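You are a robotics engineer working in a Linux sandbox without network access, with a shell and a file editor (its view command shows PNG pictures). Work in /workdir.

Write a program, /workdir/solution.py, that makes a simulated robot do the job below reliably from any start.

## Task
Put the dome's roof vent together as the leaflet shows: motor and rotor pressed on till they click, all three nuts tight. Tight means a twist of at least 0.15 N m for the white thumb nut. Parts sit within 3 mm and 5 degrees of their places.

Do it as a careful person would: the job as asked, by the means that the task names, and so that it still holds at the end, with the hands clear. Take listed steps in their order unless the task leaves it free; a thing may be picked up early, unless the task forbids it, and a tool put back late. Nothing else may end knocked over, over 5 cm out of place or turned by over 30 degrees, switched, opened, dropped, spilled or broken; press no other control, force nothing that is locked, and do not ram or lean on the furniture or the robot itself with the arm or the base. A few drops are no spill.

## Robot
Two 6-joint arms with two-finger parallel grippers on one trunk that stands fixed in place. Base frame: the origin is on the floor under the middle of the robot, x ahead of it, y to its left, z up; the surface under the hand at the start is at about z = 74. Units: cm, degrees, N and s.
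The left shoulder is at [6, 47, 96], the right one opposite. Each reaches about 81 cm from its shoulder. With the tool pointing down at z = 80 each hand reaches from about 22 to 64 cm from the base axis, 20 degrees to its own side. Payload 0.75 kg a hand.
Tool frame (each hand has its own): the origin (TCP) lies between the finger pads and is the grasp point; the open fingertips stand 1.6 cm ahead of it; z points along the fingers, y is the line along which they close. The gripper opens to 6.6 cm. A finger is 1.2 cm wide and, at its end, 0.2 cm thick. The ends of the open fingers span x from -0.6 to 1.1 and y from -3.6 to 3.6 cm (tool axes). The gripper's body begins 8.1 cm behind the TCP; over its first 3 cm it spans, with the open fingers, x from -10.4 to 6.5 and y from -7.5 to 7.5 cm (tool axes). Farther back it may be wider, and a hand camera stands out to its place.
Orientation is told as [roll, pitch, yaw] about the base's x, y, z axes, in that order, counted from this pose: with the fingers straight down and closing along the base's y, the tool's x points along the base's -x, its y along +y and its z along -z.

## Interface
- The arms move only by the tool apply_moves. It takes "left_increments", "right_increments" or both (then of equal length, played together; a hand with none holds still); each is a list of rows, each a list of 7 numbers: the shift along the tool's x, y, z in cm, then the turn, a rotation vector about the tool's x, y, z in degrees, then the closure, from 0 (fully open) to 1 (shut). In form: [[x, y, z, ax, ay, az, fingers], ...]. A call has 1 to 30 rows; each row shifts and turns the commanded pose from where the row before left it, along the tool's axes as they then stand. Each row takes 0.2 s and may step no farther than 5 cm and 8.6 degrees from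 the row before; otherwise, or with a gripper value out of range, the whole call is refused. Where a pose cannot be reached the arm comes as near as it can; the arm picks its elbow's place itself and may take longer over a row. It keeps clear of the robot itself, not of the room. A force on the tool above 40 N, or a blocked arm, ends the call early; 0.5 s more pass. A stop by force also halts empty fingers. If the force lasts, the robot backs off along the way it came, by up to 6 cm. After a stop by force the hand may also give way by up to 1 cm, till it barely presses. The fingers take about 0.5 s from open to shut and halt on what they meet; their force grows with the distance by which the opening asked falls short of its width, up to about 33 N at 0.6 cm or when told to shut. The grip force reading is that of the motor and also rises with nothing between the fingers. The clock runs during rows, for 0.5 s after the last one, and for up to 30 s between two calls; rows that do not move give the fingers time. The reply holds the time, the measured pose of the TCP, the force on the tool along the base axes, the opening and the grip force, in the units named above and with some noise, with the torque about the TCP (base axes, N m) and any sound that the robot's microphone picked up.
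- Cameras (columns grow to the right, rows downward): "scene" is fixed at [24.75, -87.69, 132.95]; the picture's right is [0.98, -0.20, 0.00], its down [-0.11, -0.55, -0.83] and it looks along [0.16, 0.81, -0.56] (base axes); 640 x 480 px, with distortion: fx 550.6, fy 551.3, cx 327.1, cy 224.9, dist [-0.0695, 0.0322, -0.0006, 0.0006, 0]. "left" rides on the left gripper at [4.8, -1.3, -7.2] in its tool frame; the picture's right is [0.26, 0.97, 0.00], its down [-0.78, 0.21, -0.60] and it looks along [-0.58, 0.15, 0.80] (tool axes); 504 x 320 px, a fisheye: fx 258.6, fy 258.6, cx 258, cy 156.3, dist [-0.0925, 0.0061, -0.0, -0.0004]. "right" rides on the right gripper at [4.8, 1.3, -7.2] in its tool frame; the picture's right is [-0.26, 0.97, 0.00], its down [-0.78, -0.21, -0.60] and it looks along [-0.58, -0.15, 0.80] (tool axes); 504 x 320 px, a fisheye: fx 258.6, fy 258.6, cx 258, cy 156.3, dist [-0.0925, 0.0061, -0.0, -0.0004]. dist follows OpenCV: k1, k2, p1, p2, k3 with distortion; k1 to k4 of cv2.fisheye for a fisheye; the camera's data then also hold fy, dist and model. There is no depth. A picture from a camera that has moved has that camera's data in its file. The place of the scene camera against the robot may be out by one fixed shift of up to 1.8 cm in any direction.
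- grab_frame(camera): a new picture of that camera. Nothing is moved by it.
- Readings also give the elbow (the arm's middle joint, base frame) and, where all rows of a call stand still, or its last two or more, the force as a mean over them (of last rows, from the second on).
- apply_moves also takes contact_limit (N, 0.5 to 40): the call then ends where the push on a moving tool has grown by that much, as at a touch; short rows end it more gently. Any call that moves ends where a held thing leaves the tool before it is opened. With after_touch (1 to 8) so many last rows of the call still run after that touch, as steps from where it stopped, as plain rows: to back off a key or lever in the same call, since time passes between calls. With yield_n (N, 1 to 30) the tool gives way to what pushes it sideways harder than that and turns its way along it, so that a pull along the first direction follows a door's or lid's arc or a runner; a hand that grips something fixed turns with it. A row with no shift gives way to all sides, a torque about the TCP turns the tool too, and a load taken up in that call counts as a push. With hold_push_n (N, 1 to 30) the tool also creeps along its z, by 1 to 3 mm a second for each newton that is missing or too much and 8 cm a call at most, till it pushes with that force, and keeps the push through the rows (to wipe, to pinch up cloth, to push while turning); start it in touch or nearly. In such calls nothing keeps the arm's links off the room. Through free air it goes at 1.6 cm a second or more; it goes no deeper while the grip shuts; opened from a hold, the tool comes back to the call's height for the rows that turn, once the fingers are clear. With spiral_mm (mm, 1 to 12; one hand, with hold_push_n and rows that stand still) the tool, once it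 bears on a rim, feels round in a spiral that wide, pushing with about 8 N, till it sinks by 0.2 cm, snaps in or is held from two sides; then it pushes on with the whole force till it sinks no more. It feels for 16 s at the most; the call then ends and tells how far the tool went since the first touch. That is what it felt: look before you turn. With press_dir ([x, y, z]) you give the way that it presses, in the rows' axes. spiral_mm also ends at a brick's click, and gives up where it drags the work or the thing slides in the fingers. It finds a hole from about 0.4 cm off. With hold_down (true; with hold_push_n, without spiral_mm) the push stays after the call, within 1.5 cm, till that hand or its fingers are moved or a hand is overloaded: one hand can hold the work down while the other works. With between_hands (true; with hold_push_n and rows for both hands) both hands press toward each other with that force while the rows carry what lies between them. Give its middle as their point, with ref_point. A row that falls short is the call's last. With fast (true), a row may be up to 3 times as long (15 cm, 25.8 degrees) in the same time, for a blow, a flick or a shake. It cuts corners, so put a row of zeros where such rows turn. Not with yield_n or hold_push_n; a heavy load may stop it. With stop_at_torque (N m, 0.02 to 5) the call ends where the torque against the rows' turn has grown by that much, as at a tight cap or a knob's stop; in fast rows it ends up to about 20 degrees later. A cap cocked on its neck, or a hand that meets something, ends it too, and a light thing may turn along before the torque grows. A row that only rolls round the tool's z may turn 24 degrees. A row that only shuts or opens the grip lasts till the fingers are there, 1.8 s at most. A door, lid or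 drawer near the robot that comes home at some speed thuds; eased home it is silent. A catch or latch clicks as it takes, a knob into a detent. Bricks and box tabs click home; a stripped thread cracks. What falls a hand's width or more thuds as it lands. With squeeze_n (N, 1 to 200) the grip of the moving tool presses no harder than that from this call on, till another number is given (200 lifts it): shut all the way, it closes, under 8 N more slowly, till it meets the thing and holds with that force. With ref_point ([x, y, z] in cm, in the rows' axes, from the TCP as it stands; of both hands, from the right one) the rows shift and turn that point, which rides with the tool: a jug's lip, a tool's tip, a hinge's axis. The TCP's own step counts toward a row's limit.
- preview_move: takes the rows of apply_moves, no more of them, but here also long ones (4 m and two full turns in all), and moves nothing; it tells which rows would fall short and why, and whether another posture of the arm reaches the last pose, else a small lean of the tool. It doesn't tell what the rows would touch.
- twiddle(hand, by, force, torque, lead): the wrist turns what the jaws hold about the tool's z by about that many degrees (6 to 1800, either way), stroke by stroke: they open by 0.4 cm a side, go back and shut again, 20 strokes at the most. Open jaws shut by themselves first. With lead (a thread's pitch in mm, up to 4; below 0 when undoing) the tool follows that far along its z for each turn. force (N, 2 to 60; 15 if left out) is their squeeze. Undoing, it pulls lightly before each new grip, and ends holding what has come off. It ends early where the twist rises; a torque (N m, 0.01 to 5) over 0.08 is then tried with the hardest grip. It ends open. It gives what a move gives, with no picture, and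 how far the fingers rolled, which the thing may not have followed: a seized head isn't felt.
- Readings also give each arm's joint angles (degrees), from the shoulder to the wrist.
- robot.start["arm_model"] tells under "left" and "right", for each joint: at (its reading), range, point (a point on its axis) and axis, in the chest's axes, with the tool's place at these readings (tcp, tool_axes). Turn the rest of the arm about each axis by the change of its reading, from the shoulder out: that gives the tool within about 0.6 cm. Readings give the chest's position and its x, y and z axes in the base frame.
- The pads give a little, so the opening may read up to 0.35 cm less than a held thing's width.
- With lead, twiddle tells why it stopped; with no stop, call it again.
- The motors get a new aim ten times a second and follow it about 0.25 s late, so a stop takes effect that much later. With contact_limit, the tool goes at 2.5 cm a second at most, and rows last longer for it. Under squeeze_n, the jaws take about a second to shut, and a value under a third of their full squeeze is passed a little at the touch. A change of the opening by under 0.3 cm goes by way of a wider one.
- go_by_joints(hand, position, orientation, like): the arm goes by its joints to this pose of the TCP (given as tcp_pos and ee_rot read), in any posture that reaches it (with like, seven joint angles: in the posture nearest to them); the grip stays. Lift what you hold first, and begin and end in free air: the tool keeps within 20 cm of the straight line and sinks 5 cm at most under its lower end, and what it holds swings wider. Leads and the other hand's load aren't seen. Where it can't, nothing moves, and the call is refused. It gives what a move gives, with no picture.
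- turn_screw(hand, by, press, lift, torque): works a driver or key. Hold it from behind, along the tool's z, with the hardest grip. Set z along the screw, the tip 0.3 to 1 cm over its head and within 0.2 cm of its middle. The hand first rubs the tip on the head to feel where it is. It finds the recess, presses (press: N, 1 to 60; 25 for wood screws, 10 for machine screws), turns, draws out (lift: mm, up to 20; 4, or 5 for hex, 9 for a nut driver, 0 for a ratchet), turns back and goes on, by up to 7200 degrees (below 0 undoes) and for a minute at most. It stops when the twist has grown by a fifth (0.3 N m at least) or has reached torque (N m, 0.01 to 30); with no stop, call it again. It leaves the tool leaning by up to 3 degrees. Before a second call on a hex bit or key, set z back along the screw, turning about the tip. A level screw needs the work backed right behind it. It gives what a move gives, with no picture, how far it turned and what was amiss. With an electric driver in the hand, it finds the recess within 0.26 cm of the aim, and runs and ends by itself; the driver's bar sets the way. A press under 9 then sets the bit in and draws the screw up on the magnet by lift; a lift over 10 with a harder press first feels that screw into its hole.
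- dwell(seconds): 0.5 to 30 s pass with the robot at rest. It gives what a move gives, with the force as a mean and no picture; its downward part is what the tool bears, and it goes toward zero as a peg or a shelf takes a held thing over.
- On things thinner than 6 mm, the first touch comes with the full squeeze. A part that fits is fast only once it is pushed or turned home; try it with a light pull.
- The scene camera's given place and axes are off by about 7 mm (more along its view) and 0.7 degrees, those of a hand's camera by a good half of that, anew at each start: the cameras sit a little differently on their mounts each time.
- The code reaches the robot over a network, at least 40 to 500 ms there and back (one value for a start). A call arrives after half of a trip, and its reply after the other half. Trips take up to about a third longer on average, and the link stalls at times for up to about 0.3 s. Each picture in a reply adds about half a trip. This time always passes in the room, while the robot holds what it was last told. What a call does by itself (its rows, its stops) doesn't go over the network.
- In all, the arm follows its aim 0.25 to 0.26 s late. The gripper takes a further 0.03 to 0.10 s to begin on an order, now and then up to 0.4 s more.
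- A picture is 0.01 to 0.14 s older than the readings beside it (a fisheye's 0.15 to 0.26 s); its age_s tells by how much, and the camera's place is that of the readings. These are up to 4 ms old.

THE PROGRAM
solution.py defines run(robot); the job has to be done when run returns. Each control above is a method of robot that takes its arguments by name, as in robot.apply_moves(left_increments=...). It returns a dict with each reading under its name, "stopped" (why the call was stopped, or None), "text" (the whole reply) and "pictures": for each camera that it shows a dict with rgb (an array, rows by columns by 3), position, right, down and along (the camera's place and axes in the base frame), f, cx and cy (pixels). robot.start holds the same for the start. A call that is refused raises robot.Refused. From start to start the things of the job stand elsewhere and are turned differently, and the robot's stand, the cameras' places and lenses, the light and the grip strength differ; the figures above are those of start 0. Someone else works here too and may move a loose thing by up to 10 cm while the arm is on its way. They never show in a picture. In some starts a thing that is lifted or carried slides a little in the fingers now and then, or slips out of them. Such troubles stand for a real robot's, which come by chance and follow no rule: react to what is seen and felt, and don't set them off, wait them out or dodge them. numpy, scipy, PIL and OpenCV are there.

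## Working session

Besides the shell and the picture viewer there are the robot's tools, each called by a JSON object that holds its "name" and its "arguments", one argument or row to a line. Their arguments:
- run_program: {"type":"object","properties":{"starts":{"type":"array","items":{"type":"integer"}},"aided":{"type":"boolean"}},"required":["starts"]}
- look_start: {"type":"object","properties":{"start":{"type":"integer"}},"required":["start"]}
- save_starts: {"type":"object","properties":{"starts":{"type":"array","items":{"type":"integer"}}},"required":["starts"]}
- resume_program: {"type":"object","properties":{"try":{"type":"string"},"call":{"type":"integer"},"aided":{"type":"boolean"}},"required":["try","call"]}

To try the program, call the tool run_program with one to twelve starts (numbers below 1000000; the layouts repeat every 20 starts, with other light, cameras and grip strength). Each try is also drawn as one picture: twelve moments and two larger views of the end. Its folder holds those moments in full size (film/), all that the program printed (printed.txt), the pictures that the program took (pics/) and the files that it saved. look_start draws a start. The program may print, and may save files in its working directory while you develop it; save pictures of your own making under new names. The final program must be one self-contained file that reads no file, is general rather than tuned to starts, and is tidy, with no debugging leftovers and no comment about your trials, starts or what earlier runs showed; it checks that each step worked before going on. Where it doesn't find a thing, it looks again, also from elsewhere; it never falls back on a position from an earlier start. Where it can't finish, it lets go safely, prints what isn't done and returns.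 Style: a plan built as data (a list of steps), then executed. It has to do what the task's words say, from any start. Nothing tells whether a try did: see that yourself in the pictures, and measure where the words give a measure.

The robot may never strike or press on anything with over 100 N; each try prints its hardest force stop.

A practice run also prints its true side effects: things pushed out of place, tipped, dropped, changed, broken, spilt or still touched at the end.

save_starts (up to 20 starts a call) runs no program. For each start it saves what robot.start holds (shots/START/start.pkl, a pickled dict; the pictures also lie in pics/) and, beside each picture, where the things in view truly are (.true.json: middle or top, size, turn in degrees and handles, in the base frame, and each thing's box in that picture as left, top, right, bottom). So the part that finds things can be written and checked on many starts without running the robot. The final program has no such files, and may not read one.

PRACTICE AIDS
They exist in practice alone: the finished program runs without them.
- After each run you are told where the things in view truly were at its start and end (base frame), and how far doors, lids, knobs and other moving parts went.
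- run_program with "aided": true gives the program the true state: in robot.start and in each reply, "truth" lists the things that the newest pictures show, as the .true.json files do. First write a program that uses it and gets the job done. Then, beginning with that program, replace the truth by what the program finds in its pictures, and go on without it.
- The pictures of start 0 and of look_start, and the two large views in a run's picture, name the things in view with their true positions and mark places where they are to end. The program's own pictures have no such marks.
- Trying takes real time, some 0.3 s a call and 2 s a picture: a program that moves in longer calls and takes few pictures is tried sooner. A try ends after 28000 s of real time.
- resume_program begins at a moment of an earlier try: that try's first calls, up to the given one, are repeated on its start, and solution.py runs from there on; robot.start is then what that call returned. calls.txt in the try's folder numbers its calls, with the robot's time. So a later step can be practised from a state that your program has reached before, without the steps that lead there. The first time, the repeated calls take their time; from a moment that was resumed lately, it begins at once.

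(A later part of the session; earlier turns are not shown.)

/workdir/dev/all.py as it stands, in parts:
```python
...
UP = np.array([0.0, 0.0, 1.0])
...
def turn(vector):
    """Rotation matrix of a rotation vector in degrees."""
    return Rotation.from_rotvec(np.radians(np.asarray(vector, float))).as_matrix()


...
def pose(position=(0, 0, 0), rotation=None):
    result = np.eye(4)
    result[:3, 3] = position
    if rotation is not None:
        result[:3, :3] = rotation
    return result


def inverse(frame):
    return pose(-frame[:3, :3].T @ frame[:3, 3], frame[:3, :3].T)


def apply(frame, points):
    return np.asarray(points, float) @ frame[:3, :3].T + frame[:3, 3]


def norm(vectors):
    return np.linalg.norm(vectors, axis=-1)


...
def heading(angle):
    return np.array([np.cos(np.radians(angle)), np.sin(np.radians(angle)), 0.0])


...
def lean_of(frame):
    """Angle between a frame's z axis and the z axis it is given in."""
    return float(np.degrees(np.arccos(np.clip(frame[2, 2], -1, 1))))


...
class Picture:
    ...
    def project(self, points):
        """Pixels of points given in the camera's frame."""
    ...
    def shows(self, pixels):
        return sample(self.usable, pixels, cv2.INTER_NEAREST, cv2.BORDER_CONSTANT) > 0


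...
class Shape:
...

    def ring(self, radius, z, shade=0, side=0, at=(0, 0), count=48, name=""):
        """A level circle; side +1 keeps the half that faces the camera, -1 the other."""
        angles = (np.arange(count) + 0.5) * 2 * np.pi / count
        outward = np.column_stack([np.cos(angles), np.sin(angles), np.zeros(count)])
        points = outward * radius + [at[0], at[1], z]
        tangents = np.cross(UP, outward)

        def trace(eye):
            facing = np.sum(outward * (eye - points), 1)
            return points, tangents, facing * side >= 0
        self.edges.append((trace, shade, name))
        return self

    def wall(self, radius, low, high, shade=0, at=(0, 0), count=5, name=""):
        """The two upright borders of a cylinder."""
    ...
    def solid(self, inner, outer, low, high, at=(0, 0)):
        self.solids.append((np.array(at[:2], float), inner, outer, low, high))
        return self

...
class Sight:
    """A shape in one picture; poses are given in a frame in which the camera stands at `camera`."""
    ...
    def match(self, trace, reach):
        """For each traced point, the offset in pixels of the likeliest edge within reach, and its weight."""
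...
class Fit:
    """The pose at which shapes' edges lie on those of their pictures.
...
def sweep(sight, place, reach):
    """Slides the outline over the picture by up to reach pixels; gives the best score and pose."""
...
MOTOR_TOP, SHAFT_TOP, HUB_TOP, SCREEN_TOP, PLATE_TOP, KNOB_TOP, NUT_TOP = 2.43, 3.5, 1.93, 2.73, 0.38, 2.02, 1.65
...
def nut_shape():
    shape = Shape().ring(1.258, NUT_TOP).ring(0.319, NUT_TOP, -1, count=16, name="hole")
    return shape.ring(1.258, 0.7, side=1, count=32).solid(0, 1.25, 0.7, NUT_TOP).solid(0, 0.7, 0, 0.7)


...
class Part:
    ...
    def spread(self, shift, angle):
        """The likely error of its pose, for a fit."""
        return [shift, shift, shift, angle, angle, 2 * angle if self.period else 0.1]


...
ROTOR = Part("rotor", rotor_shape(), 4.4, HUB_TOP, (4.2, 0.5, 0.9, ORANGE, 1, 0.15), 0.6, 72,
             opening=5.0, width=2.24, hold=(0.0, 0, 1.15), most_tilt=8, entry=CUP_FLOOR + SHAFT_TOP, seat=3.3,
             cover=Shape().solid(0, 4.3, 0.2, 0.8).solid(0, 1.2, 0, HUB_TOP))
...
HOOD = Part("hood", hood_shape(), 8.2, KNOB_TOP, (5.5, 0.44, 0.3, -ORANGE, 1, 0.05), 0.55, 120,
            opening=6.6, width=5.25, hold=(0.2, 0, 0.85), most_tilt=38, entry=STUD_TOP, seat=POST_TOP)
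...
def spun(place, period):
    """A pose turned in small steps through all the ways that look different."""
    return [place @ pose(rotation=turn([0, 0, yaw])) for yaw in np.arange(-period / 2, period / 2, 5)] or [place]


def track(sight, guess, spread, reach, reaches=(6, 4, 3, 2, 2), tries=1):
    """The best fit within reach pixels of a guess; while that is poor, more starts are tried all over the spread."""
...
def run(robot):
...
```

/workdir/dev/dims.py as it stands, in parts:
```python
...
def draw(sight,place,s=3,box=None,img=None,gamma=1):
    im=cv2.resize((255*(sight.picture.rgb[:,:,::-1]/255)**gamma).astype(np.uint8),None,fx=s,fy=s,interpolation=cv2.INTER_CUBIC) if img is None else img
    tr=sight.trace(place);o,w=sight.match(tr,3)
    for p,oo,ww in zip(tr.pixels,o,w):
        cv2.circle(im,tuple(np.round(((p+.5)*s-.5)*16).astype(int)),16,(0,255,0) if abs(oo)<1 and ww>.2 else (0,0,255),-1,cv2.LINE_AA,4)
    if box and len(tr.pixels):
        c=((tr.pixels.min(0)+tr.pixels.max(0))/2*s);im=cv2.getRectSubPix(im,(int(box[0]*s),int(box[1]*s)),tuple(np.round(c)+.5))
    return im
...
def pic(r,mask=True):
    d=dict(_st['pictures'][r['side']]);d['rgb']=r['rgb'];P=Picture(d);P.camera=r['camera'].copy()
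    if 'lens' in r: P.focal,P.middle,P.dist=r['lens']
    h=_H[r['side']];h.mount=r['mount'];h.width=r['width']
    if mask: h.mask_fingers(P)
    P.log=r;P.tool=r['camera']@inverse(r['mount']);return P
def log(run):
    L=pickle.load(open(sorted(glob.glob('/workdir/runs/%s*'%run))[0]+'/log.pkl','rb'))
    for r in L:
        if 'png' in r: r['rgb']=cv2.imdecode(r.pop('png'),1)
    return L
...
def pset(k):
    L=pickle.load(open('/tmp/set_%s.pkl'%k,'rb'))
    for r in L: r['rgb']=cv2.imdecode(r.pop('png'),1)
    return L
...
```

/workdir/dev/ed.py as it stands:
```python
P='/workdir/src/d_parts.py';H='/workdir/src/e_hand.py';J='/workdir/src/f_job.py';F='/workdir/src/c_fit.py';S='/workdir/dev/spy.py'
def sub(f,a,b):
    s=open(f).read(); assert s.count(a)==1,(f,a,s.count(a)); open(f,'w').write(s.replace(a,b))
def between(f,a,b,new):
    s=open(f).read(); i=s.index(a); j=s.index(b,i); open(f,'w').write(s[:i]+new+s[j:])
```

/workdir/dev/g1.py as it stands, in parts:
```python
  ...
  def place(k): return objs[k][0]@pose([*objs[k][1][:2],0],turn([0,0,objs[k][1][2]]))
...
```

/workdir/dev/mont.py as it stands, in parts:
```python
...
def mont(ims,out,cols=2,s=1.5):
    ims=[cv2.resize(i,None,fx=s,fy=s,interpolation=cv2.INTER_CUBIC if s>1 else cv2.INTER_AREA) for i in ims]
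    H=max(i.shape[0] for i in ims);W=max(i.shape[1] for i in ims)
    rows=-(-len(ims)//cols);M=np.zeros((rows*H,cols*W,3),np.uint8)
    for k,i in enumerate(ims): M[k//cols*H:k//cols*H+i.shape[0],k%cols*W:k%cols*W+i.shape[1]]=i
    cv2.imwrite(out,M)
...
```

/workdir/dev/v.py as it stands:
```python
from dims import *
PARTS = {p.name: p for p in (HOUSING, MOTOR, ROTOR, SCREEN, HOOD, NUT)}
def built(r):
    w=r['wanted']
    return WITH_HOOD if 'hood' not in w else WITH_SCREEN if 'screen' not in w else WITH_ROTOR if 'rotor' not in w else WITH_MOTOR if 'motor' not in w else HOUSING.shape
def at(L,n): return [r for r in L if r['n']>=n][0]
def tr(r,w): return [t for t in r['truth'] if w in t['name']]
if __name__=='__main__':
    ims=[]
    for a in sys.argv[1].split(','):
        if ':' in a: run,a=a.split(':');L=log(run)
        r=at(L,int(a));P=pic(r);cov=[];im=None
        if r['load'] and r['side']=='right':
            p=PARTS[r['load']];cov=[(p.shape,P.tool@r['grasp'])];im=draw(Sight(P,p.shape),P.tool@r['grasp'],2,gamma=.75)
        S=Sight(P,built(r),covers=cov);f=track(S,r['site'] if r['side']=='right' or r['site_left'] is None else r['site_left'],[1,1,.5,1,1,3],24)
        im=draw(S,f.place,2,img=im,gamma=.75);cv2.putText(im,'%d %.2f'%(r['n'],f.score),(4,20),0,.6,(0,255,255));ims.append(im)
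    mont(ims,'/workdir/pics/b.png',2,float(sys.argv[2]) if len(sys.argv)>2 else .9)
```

```bash
cd /workdir/dev; cat > t33.py <<'E'
import re,glob,sys,numpy as np,os
np.set_printoptions(precision=2,suppress=True)
n=0
for f in sorted(sum([glob.glob('/workdir/runs/%s*/out.txt'%a) for a in sys.argv[1:]],[])):
    G=None;part=None
    for l in open(f,errors='ignore'):
        m=re.match(r'> \d+ [\d.]+ take (\w+) (\w+)',l)
        if m: part=m.group(2);G=None
        if 'let_go' in l or 'stroke' in l: part=None
        m=re.search(r'^ +(\d+) (take|gauge) .* G \[([^]]*)\] \[([^]]*)\]',l)
        if m and part:
            g=np.array((m.group(3)+' '+m.group(4)).split(),float);n+=m.group(2)=='take'
            if G is not None and (np.linalg.norm((g-G)[:3])>.25 or np.linalg.norm((g-G)[3:])>3): print(f.split('/')[-2],part,m.group(1),g-G)
            G=g
print(n)
E
python3 t33.py 038 040 041 042
```

```text
038_start101 screen 159 [-0.22 -0.06  0.17  4.7   0.6 ]
038_start101 screen 161 [ 0.21  0.05 -0.14 -5.9  -1.  ]
038_start105 screen 86 [ 0.07 -0.29 -0.85 -4.9   6.  ]
038_start105 nut 171 [-0.24  0.02 -0.02  7.6  -0.8 ]
038_start105 nut 207 [ 0.08  0.    0.09 -6.6  -0.8 ]
038_start111 screen 92 [-0.3   0.02  0.35 -2.1  -2.  ]
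038_start111 screen 94 [ 0.28 -0.01 -0.32  1.7   1.  ]
038_start115 rotor 56 [-0.03 -0.01  0.59  0.3   0.1 ]
038_start115 screen 100 [ 0.02  0.18 -0.52  3.8   4.7 ]
038_start115 screen 102 [0.32 0.38 0.59 2.3  1.1 ]
038_start115 screen 111 [-0.06  0.09  0.05  3.1  -2.  ]
040_start105 nut 206 [-0.11  0.04 -0.08  5.2  -1.  ]
040_start105 nut 212 [-0.23 -0.03  0.11 -6.1   0.6 ]
040_start111 motor 20 [ 0.04  0.    0.29 -0.3   0.  ]
040_start123 motor 54 [-0.01  0.04  0.35  0.6  -0.7 ]
040_start123 nut 518 [-0.07  0.04 -0.06  4.4  -1.6 ]
040_start123 nut 533 [-0.76 -0.01  0.13 -4.9   1.6 ]
040_start136 nut 217 [ 0.02  0.06 -0.14  3.   -0.6 ]
041_start141 rotor 74 [ 0.05  0.01  0.6  -0.4  -0.3 ]
041_start141 rotor 80 [ 0.22  0.   -0.03 -6.8   0.1 ]
042_start160 nut 177 [-0.12  0.06  0.    4.4  -1.9 ]
042_start160 nut 202 [-0.12 -0.02  0.11 -4.5   0.6 ]
042_start163 nut 297 [ 0.   -0.01  0.35  1.2   0.7 ]
042_start164 nut 187 [-0.05 -0.02 -0.06  3.3   1.1 ]
042_start167 nut 338 [-0.04 -0.04  0.34  1.5   1.  ]
042_start167 nut 356 [ 0.01  0.1  -0.05 -1.9  -3.  ]
042_start167 nut 540 [ 0.25 -0.05  0.02 -2.4   1.9 ]
302
```

```bash
cd /workdir/dev; cat > t34.py <<'E'
import pickle,glob,sys,numpy as np,os
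for f in sorted(sum([glob.glob('/workdir/runs/%s*/log.pkl'%a) for a in sys.argv[1:]],[])):
    L=pickle.load(open(f,'rb'));last={};held=set();out=[]
    for r in L:
        if r['load']: held.add(r['load'])
        for w in ('housing','motor','rotor','screen','hood','nut'):
            ps=[np.array(t['centre']) for t in r['truth'] or [] if w in t['name']]
            if w in held or not ps or (w=='nut' and len(ps)<3) or (w=='housing' and 'nut' in held): continue
            if w in last:
                for p in ps:
                    q=min(last[w],key=lambda q:np.linalg.norm(p-q))
                    if np.linalg.norm(p-q)>1.2: out.append('%s n%d %s->%s in %s'%(w,r['n'],q[:2],p,r['where'][-1]))
            last[w]=ps
    if out: print(f.split('/')[-2],'; '.join(out))
E
python3 t34.py 038 040 041 042
```

```text
038_start114 motor n11 [ 29.5 -11.5]->[ 27.9 -16.2  75.8] in take; motor n13 [ 27.9 -16.2]->[ 27.4 -17.7  75.7] in take
038_start115 motor n14 [ 28.9 -17.8]->[ 31.  -23.2  75.7] in take
040_start105 rotor n39 [ 36.7 -31.1]->[ 36.6 -40.7  75. ] in take
040_start123 motor n14 [ 28.9 -12.6]->[ 27.2 -22.3  75.7] in take
040_start138 motor n13 [ 29.6 -17.3]->[ 29.2 -21.8  75.8] in take; motor n16 [ 29.2 -21.8]->[ 29.  -24.2  75.7] in take
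041_start140 motor n11 [ 29.8 -17.8]->[ 33.6 -12.   75.7] in take
041_start147 motor n11 [ 28.9 -11.8]->[ 30.6 -18.1  75.7] in take
042_start149 rotor n48 [ 37.7 -36.7]->[ 31.8 -30.5  75. ] in take
042_start163 rotor n46 [ 35.  -31.6]->[ 35.5 -24.9  75. ] in take; rotor n48 [ 35.5 -24.9]->[ 35.7 -22.7  75. ] in take
042_start165 rotor n23 [ 36.7 -31.1]->[ 32.2 -36.1  75. ] in take
042_start171 rotor n39 [ 34.  -30.4]->[ 38.5 -38.3  75. ] in take
```

```bash
cd /workdir; for r in runs/042_*; do echo "$(basename $r) grip $(grep -a clasp $r/moves.txt | tail -3 | awk '{print $NF}' | head -1): $(grep -a 'wring\|^== tighten' $r/out.txt | awk '/==/{printf " |"; next}{printf " %s@%s",$3,$NF}')"; done
```

```text
042_start149 grip 33.0:  | 0.45@2360 0.50@2388 | 0.47@2308 0.47@2322 | 0.39@2361 0.42@2389
042_start160 grip 29.2:  | 0.41@2289 0.40@2345 0.54@2387 | 0.45@2293 0.43@2321 | 0.41@2266 0.44@2294
042_start161 grip 24.0:  | 0.36@2359 0.39@2415 0.37@2471 | 0.33@2357 0.37@2413 0.39@2469 | 0.07@716 0.40@2358 0.48@2372
042_start162 grip 32.9:  | 0.50@2267 0.50@2281 | 0.39@2313 0.42@2355 | 0.43@2257 0.47@2271
042_start163 grip 33.0:  | 0.43@2319 0.46@2333 | 0.38@2279 0.42@2307 | 0.39@2313 0.49@2341
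042_start164 grip 33.5:  | 0.38@2291 0.46@2347 | 0.42@2265 0.44@2293 | 0.41@2311 0.46@2325
042_start165 grip 33.0:  | 0.34@2271 0.45@2299 | 0.43@2261 0.45@2275 | 0.38@2281 0.44@2323
042_start166 grip 32.9:  | 0.47@2270 0.48@2284 | 0.44@2293 0.47@2307 | 0.49@2290 0.46@2304
042_start167 grip 33.1:  | 0.38@2249 0.48@2277 | 0.39@2270 0.47@2284 | 0.37@2273 0.45@2301
042_start168 grip : 
042_start170 grip 27.6:  | 0.47@2305 0.46@2319 | 0.43@2273 0.52@2315 | 0.43@2311 0.53@2353
042_start171 grip 32.7:  | 0.39@2282 0.47@2310 | 0.42@2332 0.47@2374 | 0.44@2303 0.55@2331
```

```bash
cd /workdir/dev; cat > t35.py <<'E'
from v import *
ims=[]
for a in sys.argv[1].split(','):
    if ':' in a: run,a=a.split(':');L=log(run)
    r=L[int(a)] if int(a)<0 else at(L,int(a))
    im=r['rgb'][:,:,::-1].copy();cv2.putText(im,'%s %d %s'%(run[-3:],r['n'],r['where'][-1]),(4,14),0,.5,(0,255,255));ims.append(im)
mont(ims,'/workdir/pics/b.png',3,1)
E
python3 t35.py 041_start151:-4,-1,96,038_start110:54,041_start142:-4,-1,041_start145:-3,041_start146:94,041_start148:-2
```

```text
(no output)
```

View /workdir/pics/b.png

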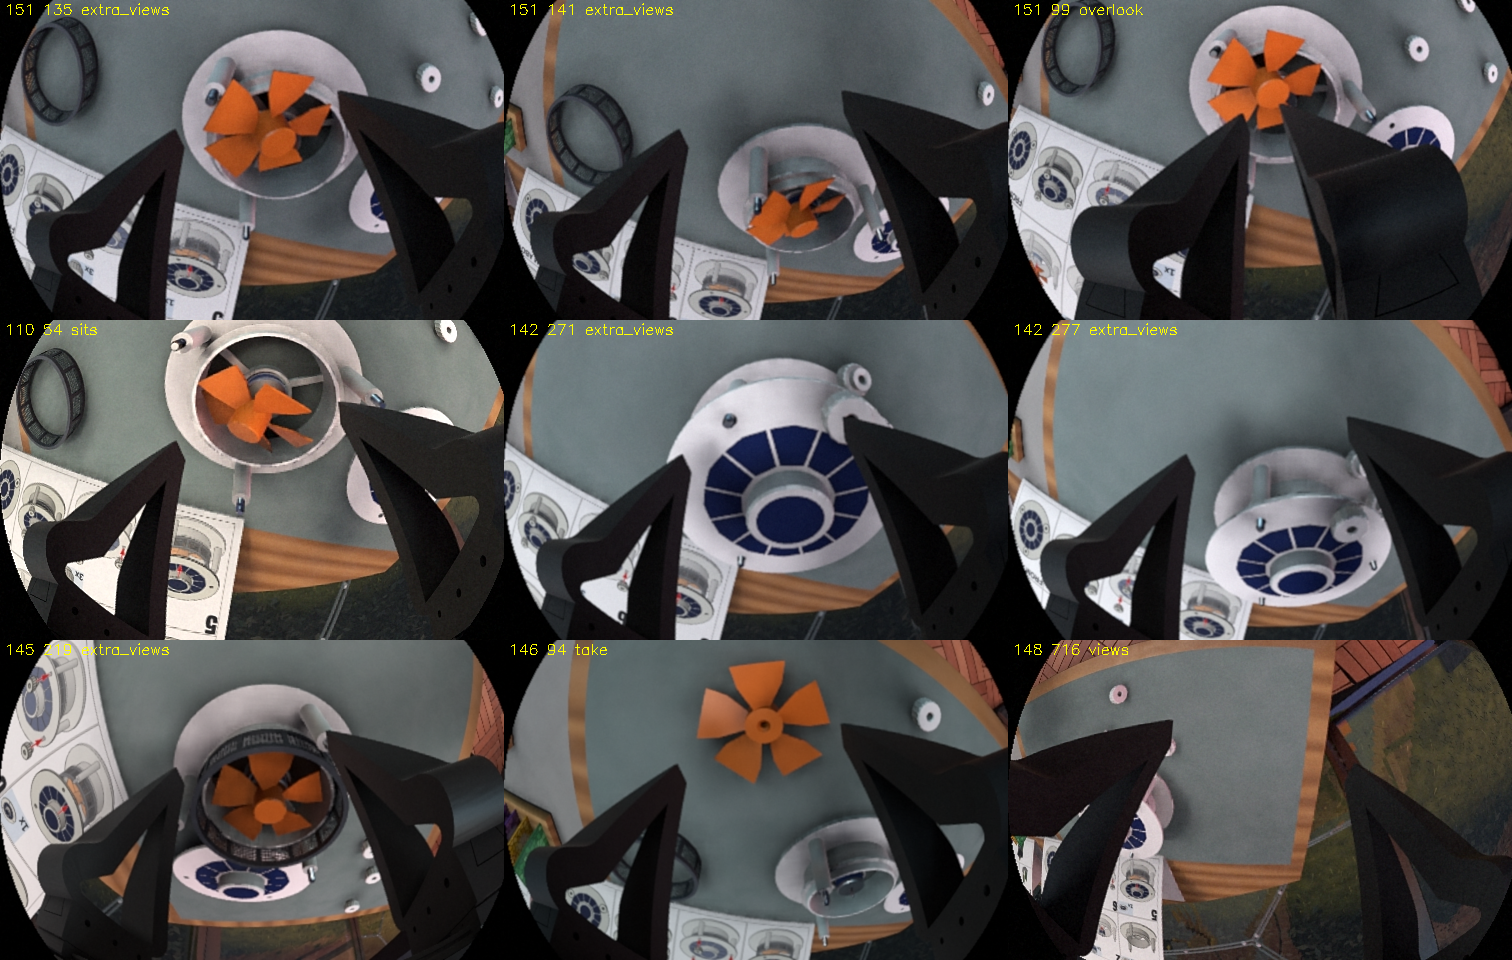

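```bash
cd /workdir/dev; cat > mk2.py <<'E'
from v import *
import os
out=[]
for run in sorted(sum([glob.glob('/workdir/runs/%s*'%a) for a in sys.argv[2:]],[])):
    run=os.path.basename(run);seen={}
    if not os.path.exists('/workdir/runs/%s/log.pkl'%run): continue
    for r in log(run):
        if r['load'] or not tr(r,'housing'): continue
        P=None;hc=np.array(tr(r,'housing')[0]['centre'])
        for t in r['truth']:
            w=t['name'].split()[-1]
            if w not in r['wanted'] or 'mosaic' in t['name']: continue
            c=np.array(t['centre']);d=norm((c-hc)[:2])
            if t['tilt']<6 and (t['foot_top_z'][0]<74.2 or d<.4 or (w=='nut' and r['turned'] and abs(d-6.8)<.25)): continue
            P=P or pic(r);q=apply(inverse(P.camera),c);px=P.project(q)
            if not P.shows(px[None]+[[0,0],[8,0],[-8,0],[0,8],[0,-8]]).all() or norm(q)>40: continue
            key=(w,tuple(c.round()),tuple((P.camera[:3,3]/3).round()))
            if key in seen: continue
            seen[key]=1
            s=dict(r);s['png']=cv2.imencode('.png',s.pop('rgb'))[1];s.update(run=run,t=t,w=w,px=px,dist=norm(q),d=d);out.append(s)
pickle.dump(out,open('/tmp/set_%s.pkl'%sys.argv[1],'wb'))
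import collections
print(collections.Counter((s['w'],round(s['t']['tilt'],-1),round(s['t']['centre'][2])) for s in out))
E
python3 mk2.py fallen 041 038_start110
cat > t36.py <<'E'
from v import *
L=[r for r in pset('fallen') if r['w']=='nut' and r['t']['tilt']>30]
L.sort(key=lambda r:r['dist']);ims=[]
for r in L[:24]:
    im=cv2.resize(cv2.getRectSubPix(r['rgb'][:,:,::-1].copy(),(80,80),tuple(r['px'])),None,fx=3,fy=3,interpolation=cv2.INTER_CUBIC)
    cv2.putText(im,'%s %d t%d d%d'%(r['run'][-3:],r['n'],r['t']['tilt'],r['dist']),(4,14),0,.5,(0,255,255));ims.append(im)
mont(ims,'/workdir/pics/b.png',6,1)
E
python3 t36.py
```

```text
Counter({('nut', 0, 82): 55, ('nut', 180, 75): 24, ('nut', 90, 75): 23, ('nut', 60, 75): 22, ('nut', 150, 75): 13, ('nut', 140, 75): 10, ('rotor', 20, 80): 10, ('rotor', 40, 78): 7, ('nut', 0, 77): 6, ('hood', 10, 77): 6, ('rotor', 180, 75): 5, ('hood', 0, 84): 3, ('nut', 160, 75): 2})
```

View /workdir/pics/b.png

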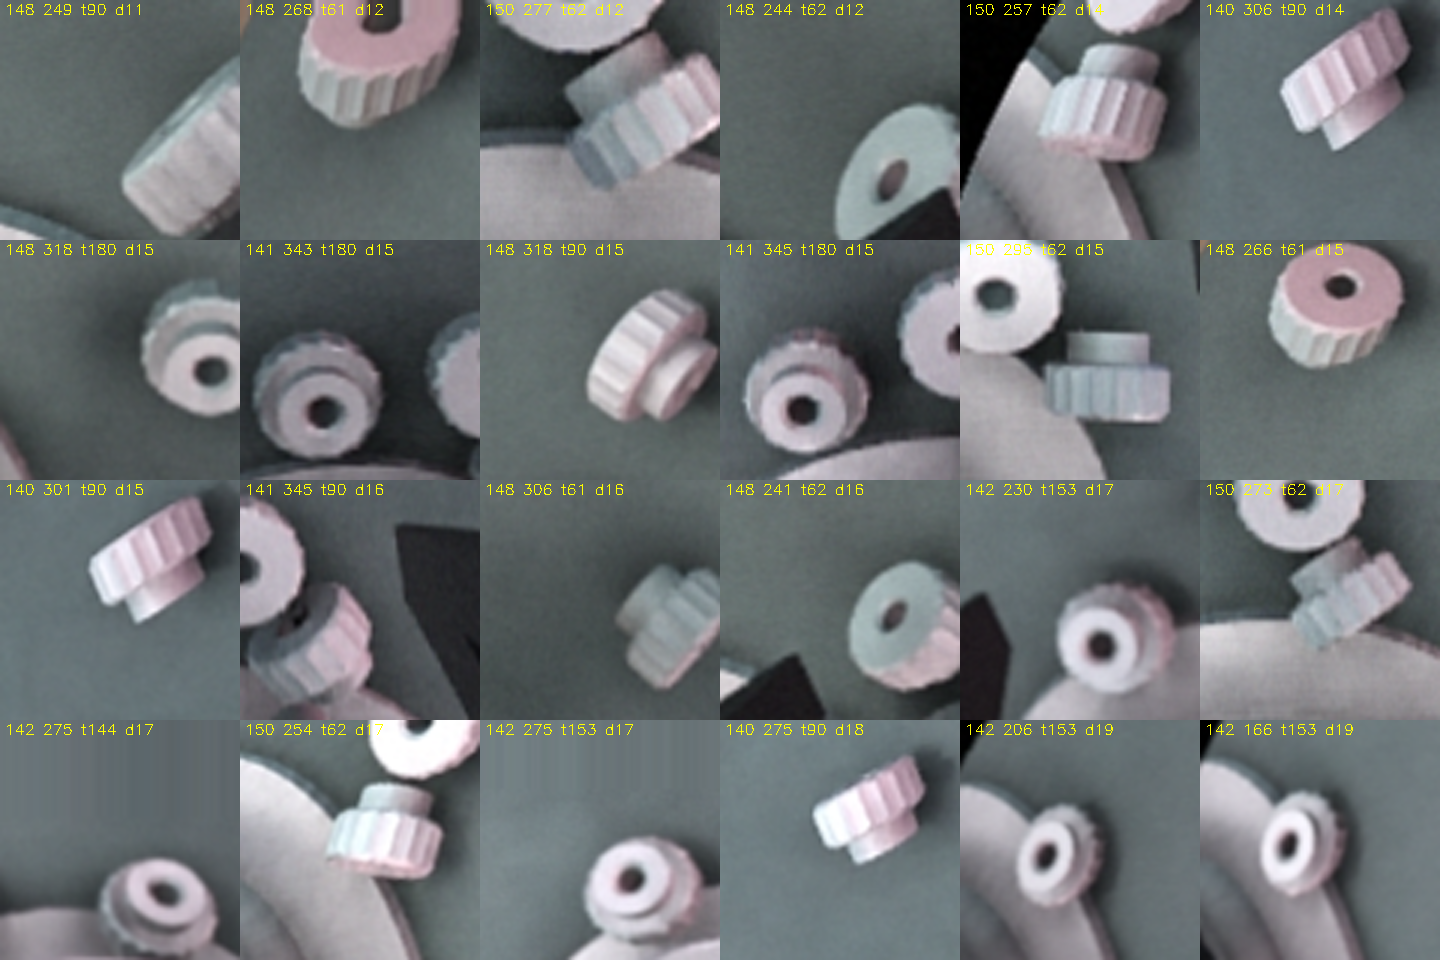

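```bash
cd /workdir/dev; python3 - <<'E'
from ed import *
sub(F,'''    def ring(self, radius, z, shade=0, side=0, at=(0, 0), count=48, name=""):
        """A level circle; side +1 keeps the half that faces the camera, -1 the other."""''','''    def ring(self, radius, z, shade=0, side=0, at=(0, 0), count=48, name="", foot=False):
        """A level circle; side +1 keeps the half that faces the camera, -1 the other. A foot shows whole from below."""''')
sub(F,'''            facing = np.sum(outward * (eye - points), 1)
            return points, tangents, facing * side >= 0
''','''            facing, from_below = np.sum(outward * (eye - points), 1), eye[2] < z
            return points, -tangents if from_below else tangents, (facing * side >= 0) | (foot and from_below)
''')
sub(P,'''    return shape.ring(1.258, 0.7, side=1, count=32).solid(0, 1.25, 0.7, NUT_TOP).solid(0, 0.7, 0, 0.7)
''','''    shape.ring(1.258, 0.7, side=1, count=32, foot=True).wall(1.28, 0.8, 1.55, count=4).solid(0, 1.25, 0.7, NUT_TOP)
    shape.ring(0.82, 0, side=1, count=28, name="stem", foot=True).ring(0.319, 0, -1, count=16, name="hole")
    return shape.wall(0.84, 0.05, 0.65, count=4, name="stem").solid(0, 0.82, 0, 0.7)
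''')
E
cat > t37.py <<'E'
from v import *
import time
def leanings(leans,step):
    for lean in leans:
        count=max(round(360*np.sin(np.radians(lean))/step),1)
        for way in range(count): yield turn(lean*heading(360*way/count))
LE={'nut':((0,30,60,90,120,150,180),24),'motor':((0,30,60,90,120,150),24),'rotor':((0,15,30,45),16),'screen':((0,10,20,30),12),'hood':((0,10,20,30),12)}
def rummage(sight,part,spot,reach=16):
    mid=pose(-part.height/2*UP)
    starts=[sweep(sight,p@mid,reach) for R in leanings(*LE[part.name]) for p in spun(pose(spot,R),30 if part is HOOD else part.period)[::2 if part is ROTOR else 1]]
    starts.sort(key=lambda s:-s[0])
    fits=[Fit([sight],p,part.spread(.4 if part.radius<2 else 1.5,10),(8,6,4,3,2,2)) for _,p in starts[:24]]
    return sorted(fits,key=lambda f:-f.score)
if __name__=='__main__':
    L=[r for r in pset(sys.argv[1]) if r['w']==sys.argv[2] and r['dist']<float(sys.argv[3])]
    L=L[::len(L)//36+1];ims=[];rng=np.random.default_rng(0)
    for r in L:
        part=PARTS[r['w']];P=pic(r);t0=time.time()
        site=track(Sight(P,built(r)),r['site'],[1,1,.5,1,1,3],24).place
        S=Sight(P,part.shape,covers=[(built(r),site)])
        fs=rummage(S,part,np.array(r['t']['centre']),20);f=fs[0]
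        other=next((g for g in fs if g.place[:3,2]@f.place[:3,2]<.8),None)
        c=apply(f.place,part.height/2*UP)
        print(r['run'][-3:],r['n'],'d%.0f'%r['dist'],'tilt',r['t']['tilt'],'%.0f'%lean_of(f.place),'%.2f/%d'%(f.score,f.count),'other %.2f'%other.score if other else '',(c-r['t']['centre']).round(1),'%.1fs'%(time.time()-t0),'BAD' if abs(lean_of(f.place)-r['t']['tilt'])>12 else '')
        s=3 if part.radius<2 else 1.2
        ims.append(draw(S,f.place,s,box=(200/s,200/s)))
    mont(ims,'/workdir/pics/b.png',7,1)
E
python3 t37.py fallen nut 26
```

```text
140 232 d23 tilt 0 8 0.76/86 other 0.72 [0.1 0.7 0.1] 0.7s 
140 275 d18 tilt 90 93 0.78/109 other 0.57 [ 0.   1.1 -0.1] 0.7s 
140 306 d10 tilt 0 1 0.76/85 other 0.51 [ 0.1  0.9 -0.2] 0.7s 
141 260 d23 tilt 157 162 0.86/63 other 0.81 [ 0.9  0.2 -0.1] 0.6s 
141 321 d20 tilt 90 120 0.00/4 other 0.00 [ 1.4 -0.5 -0.5] 0.5s BAD
141 345 d16 tilt 90 94 0.72/105 other 0.50 [ 0.6 -1.3  0.2] 0.6s 
142 186 d17 tilt 0 27 0.70/86 other 0.59 [ 1.3  0.2 -0.2] 0.6s BAD
142 230 d17 tilt 153 153 0.74/118 other 0.64 [ 1.2 -0.2  0.1] 0.7s 
142 259 d25 tilt 0 1 0.86/69 other 0.66 [ 0.8 -1.2  0.7] 0.7s 
142 271 d22 tilt 144 117 0.44/67 other 0.26 [ 0.3 -1.9 -1.1] 0.6s BAD
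142 275 d17 tilt 144 146 0.79/107 other 0.63 [ 1.7 -0.2  0.4] 0.6s 
143 207 d17 tilt 0 17 0.91/73 other 0.45 [-0.1  0.2 -0.2] 0.6s BAD
143 272 d15 tilt 0 2 0.88/87 other 0.60 [-0.7 -0.2 -0. ] 0.6s 
143 296 d23 tilt 0 4 0.84/86 other 0.57 [ 1.5 -1.3  0.4] 0.6s 
143 300 d24 tilt 0 2 0.86/87 other 0.64 [-0.6 -0.1 -0.1] 0.7s 
143 310 d13 tilt 0 2 0.78/85 other 0.69 [-0.4 -0.   0.1] 0.7s 
143 316 d18 tilt 0 3 0.73/87 other 0.64 [-0.1 -0.1  0.1] 0.7s 
144 255 d17 tilt 0 17 0.82/71 other 0.56 [ 0.9  1.  -0.1] 0.7s BAD
147 197 d17 tilt 0 13 0.67/86 other 0.66 [0.4 0.3 0.3] 0.7s BAD
147 288 d23 tilt 0 24 0.93/74 other 0.62 [ 1.   0.4 -0.1] 0.7s BAD
147 292 d24 tilt 0 1 0.92/87 other 0.84 [0.7 0.7 0.1] 0.7s 
148 241 d17 tilt 62 31 0.63/73 other 0.61 [-0.5  1.7  0.1] 0.7s BAD
148 266 d16 tilt 61 60 0.90/95 other 0.63 [-0.5  0.9  0.1] 0.7s 
148 300 d23 tilt 90 91 0.71/84 other 0.57 [-1.1  1.2  0.4] 0.7s 
148 318 d16 tilt 90 91 0.70/112 other 0.52 [-0.2  1.4 -0.1] 0.7s 
148 389 d25 tilt 180 177 0.88/119 other 0.78 [-1.3  0.8  0.5] 0.7s 
150 254 d17 tilt 62 67 0.72/108 other 0.54 [-0.6  0.4 -0.1] 0.7s 
150 267 d17 tilt 0 17 0.80/82 other 0.66 [-0.1  1.2 -0.4] 0.7s BAD
150 277 d12 tilt 62 64 0.70/96 other 0.50 [-0.4  0.6  0.2] 0.7s 
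150 295 d16 tilt 62 56 0.70/109 other 0.65 [-0.2  0.4  0.6] 0.7s 
```

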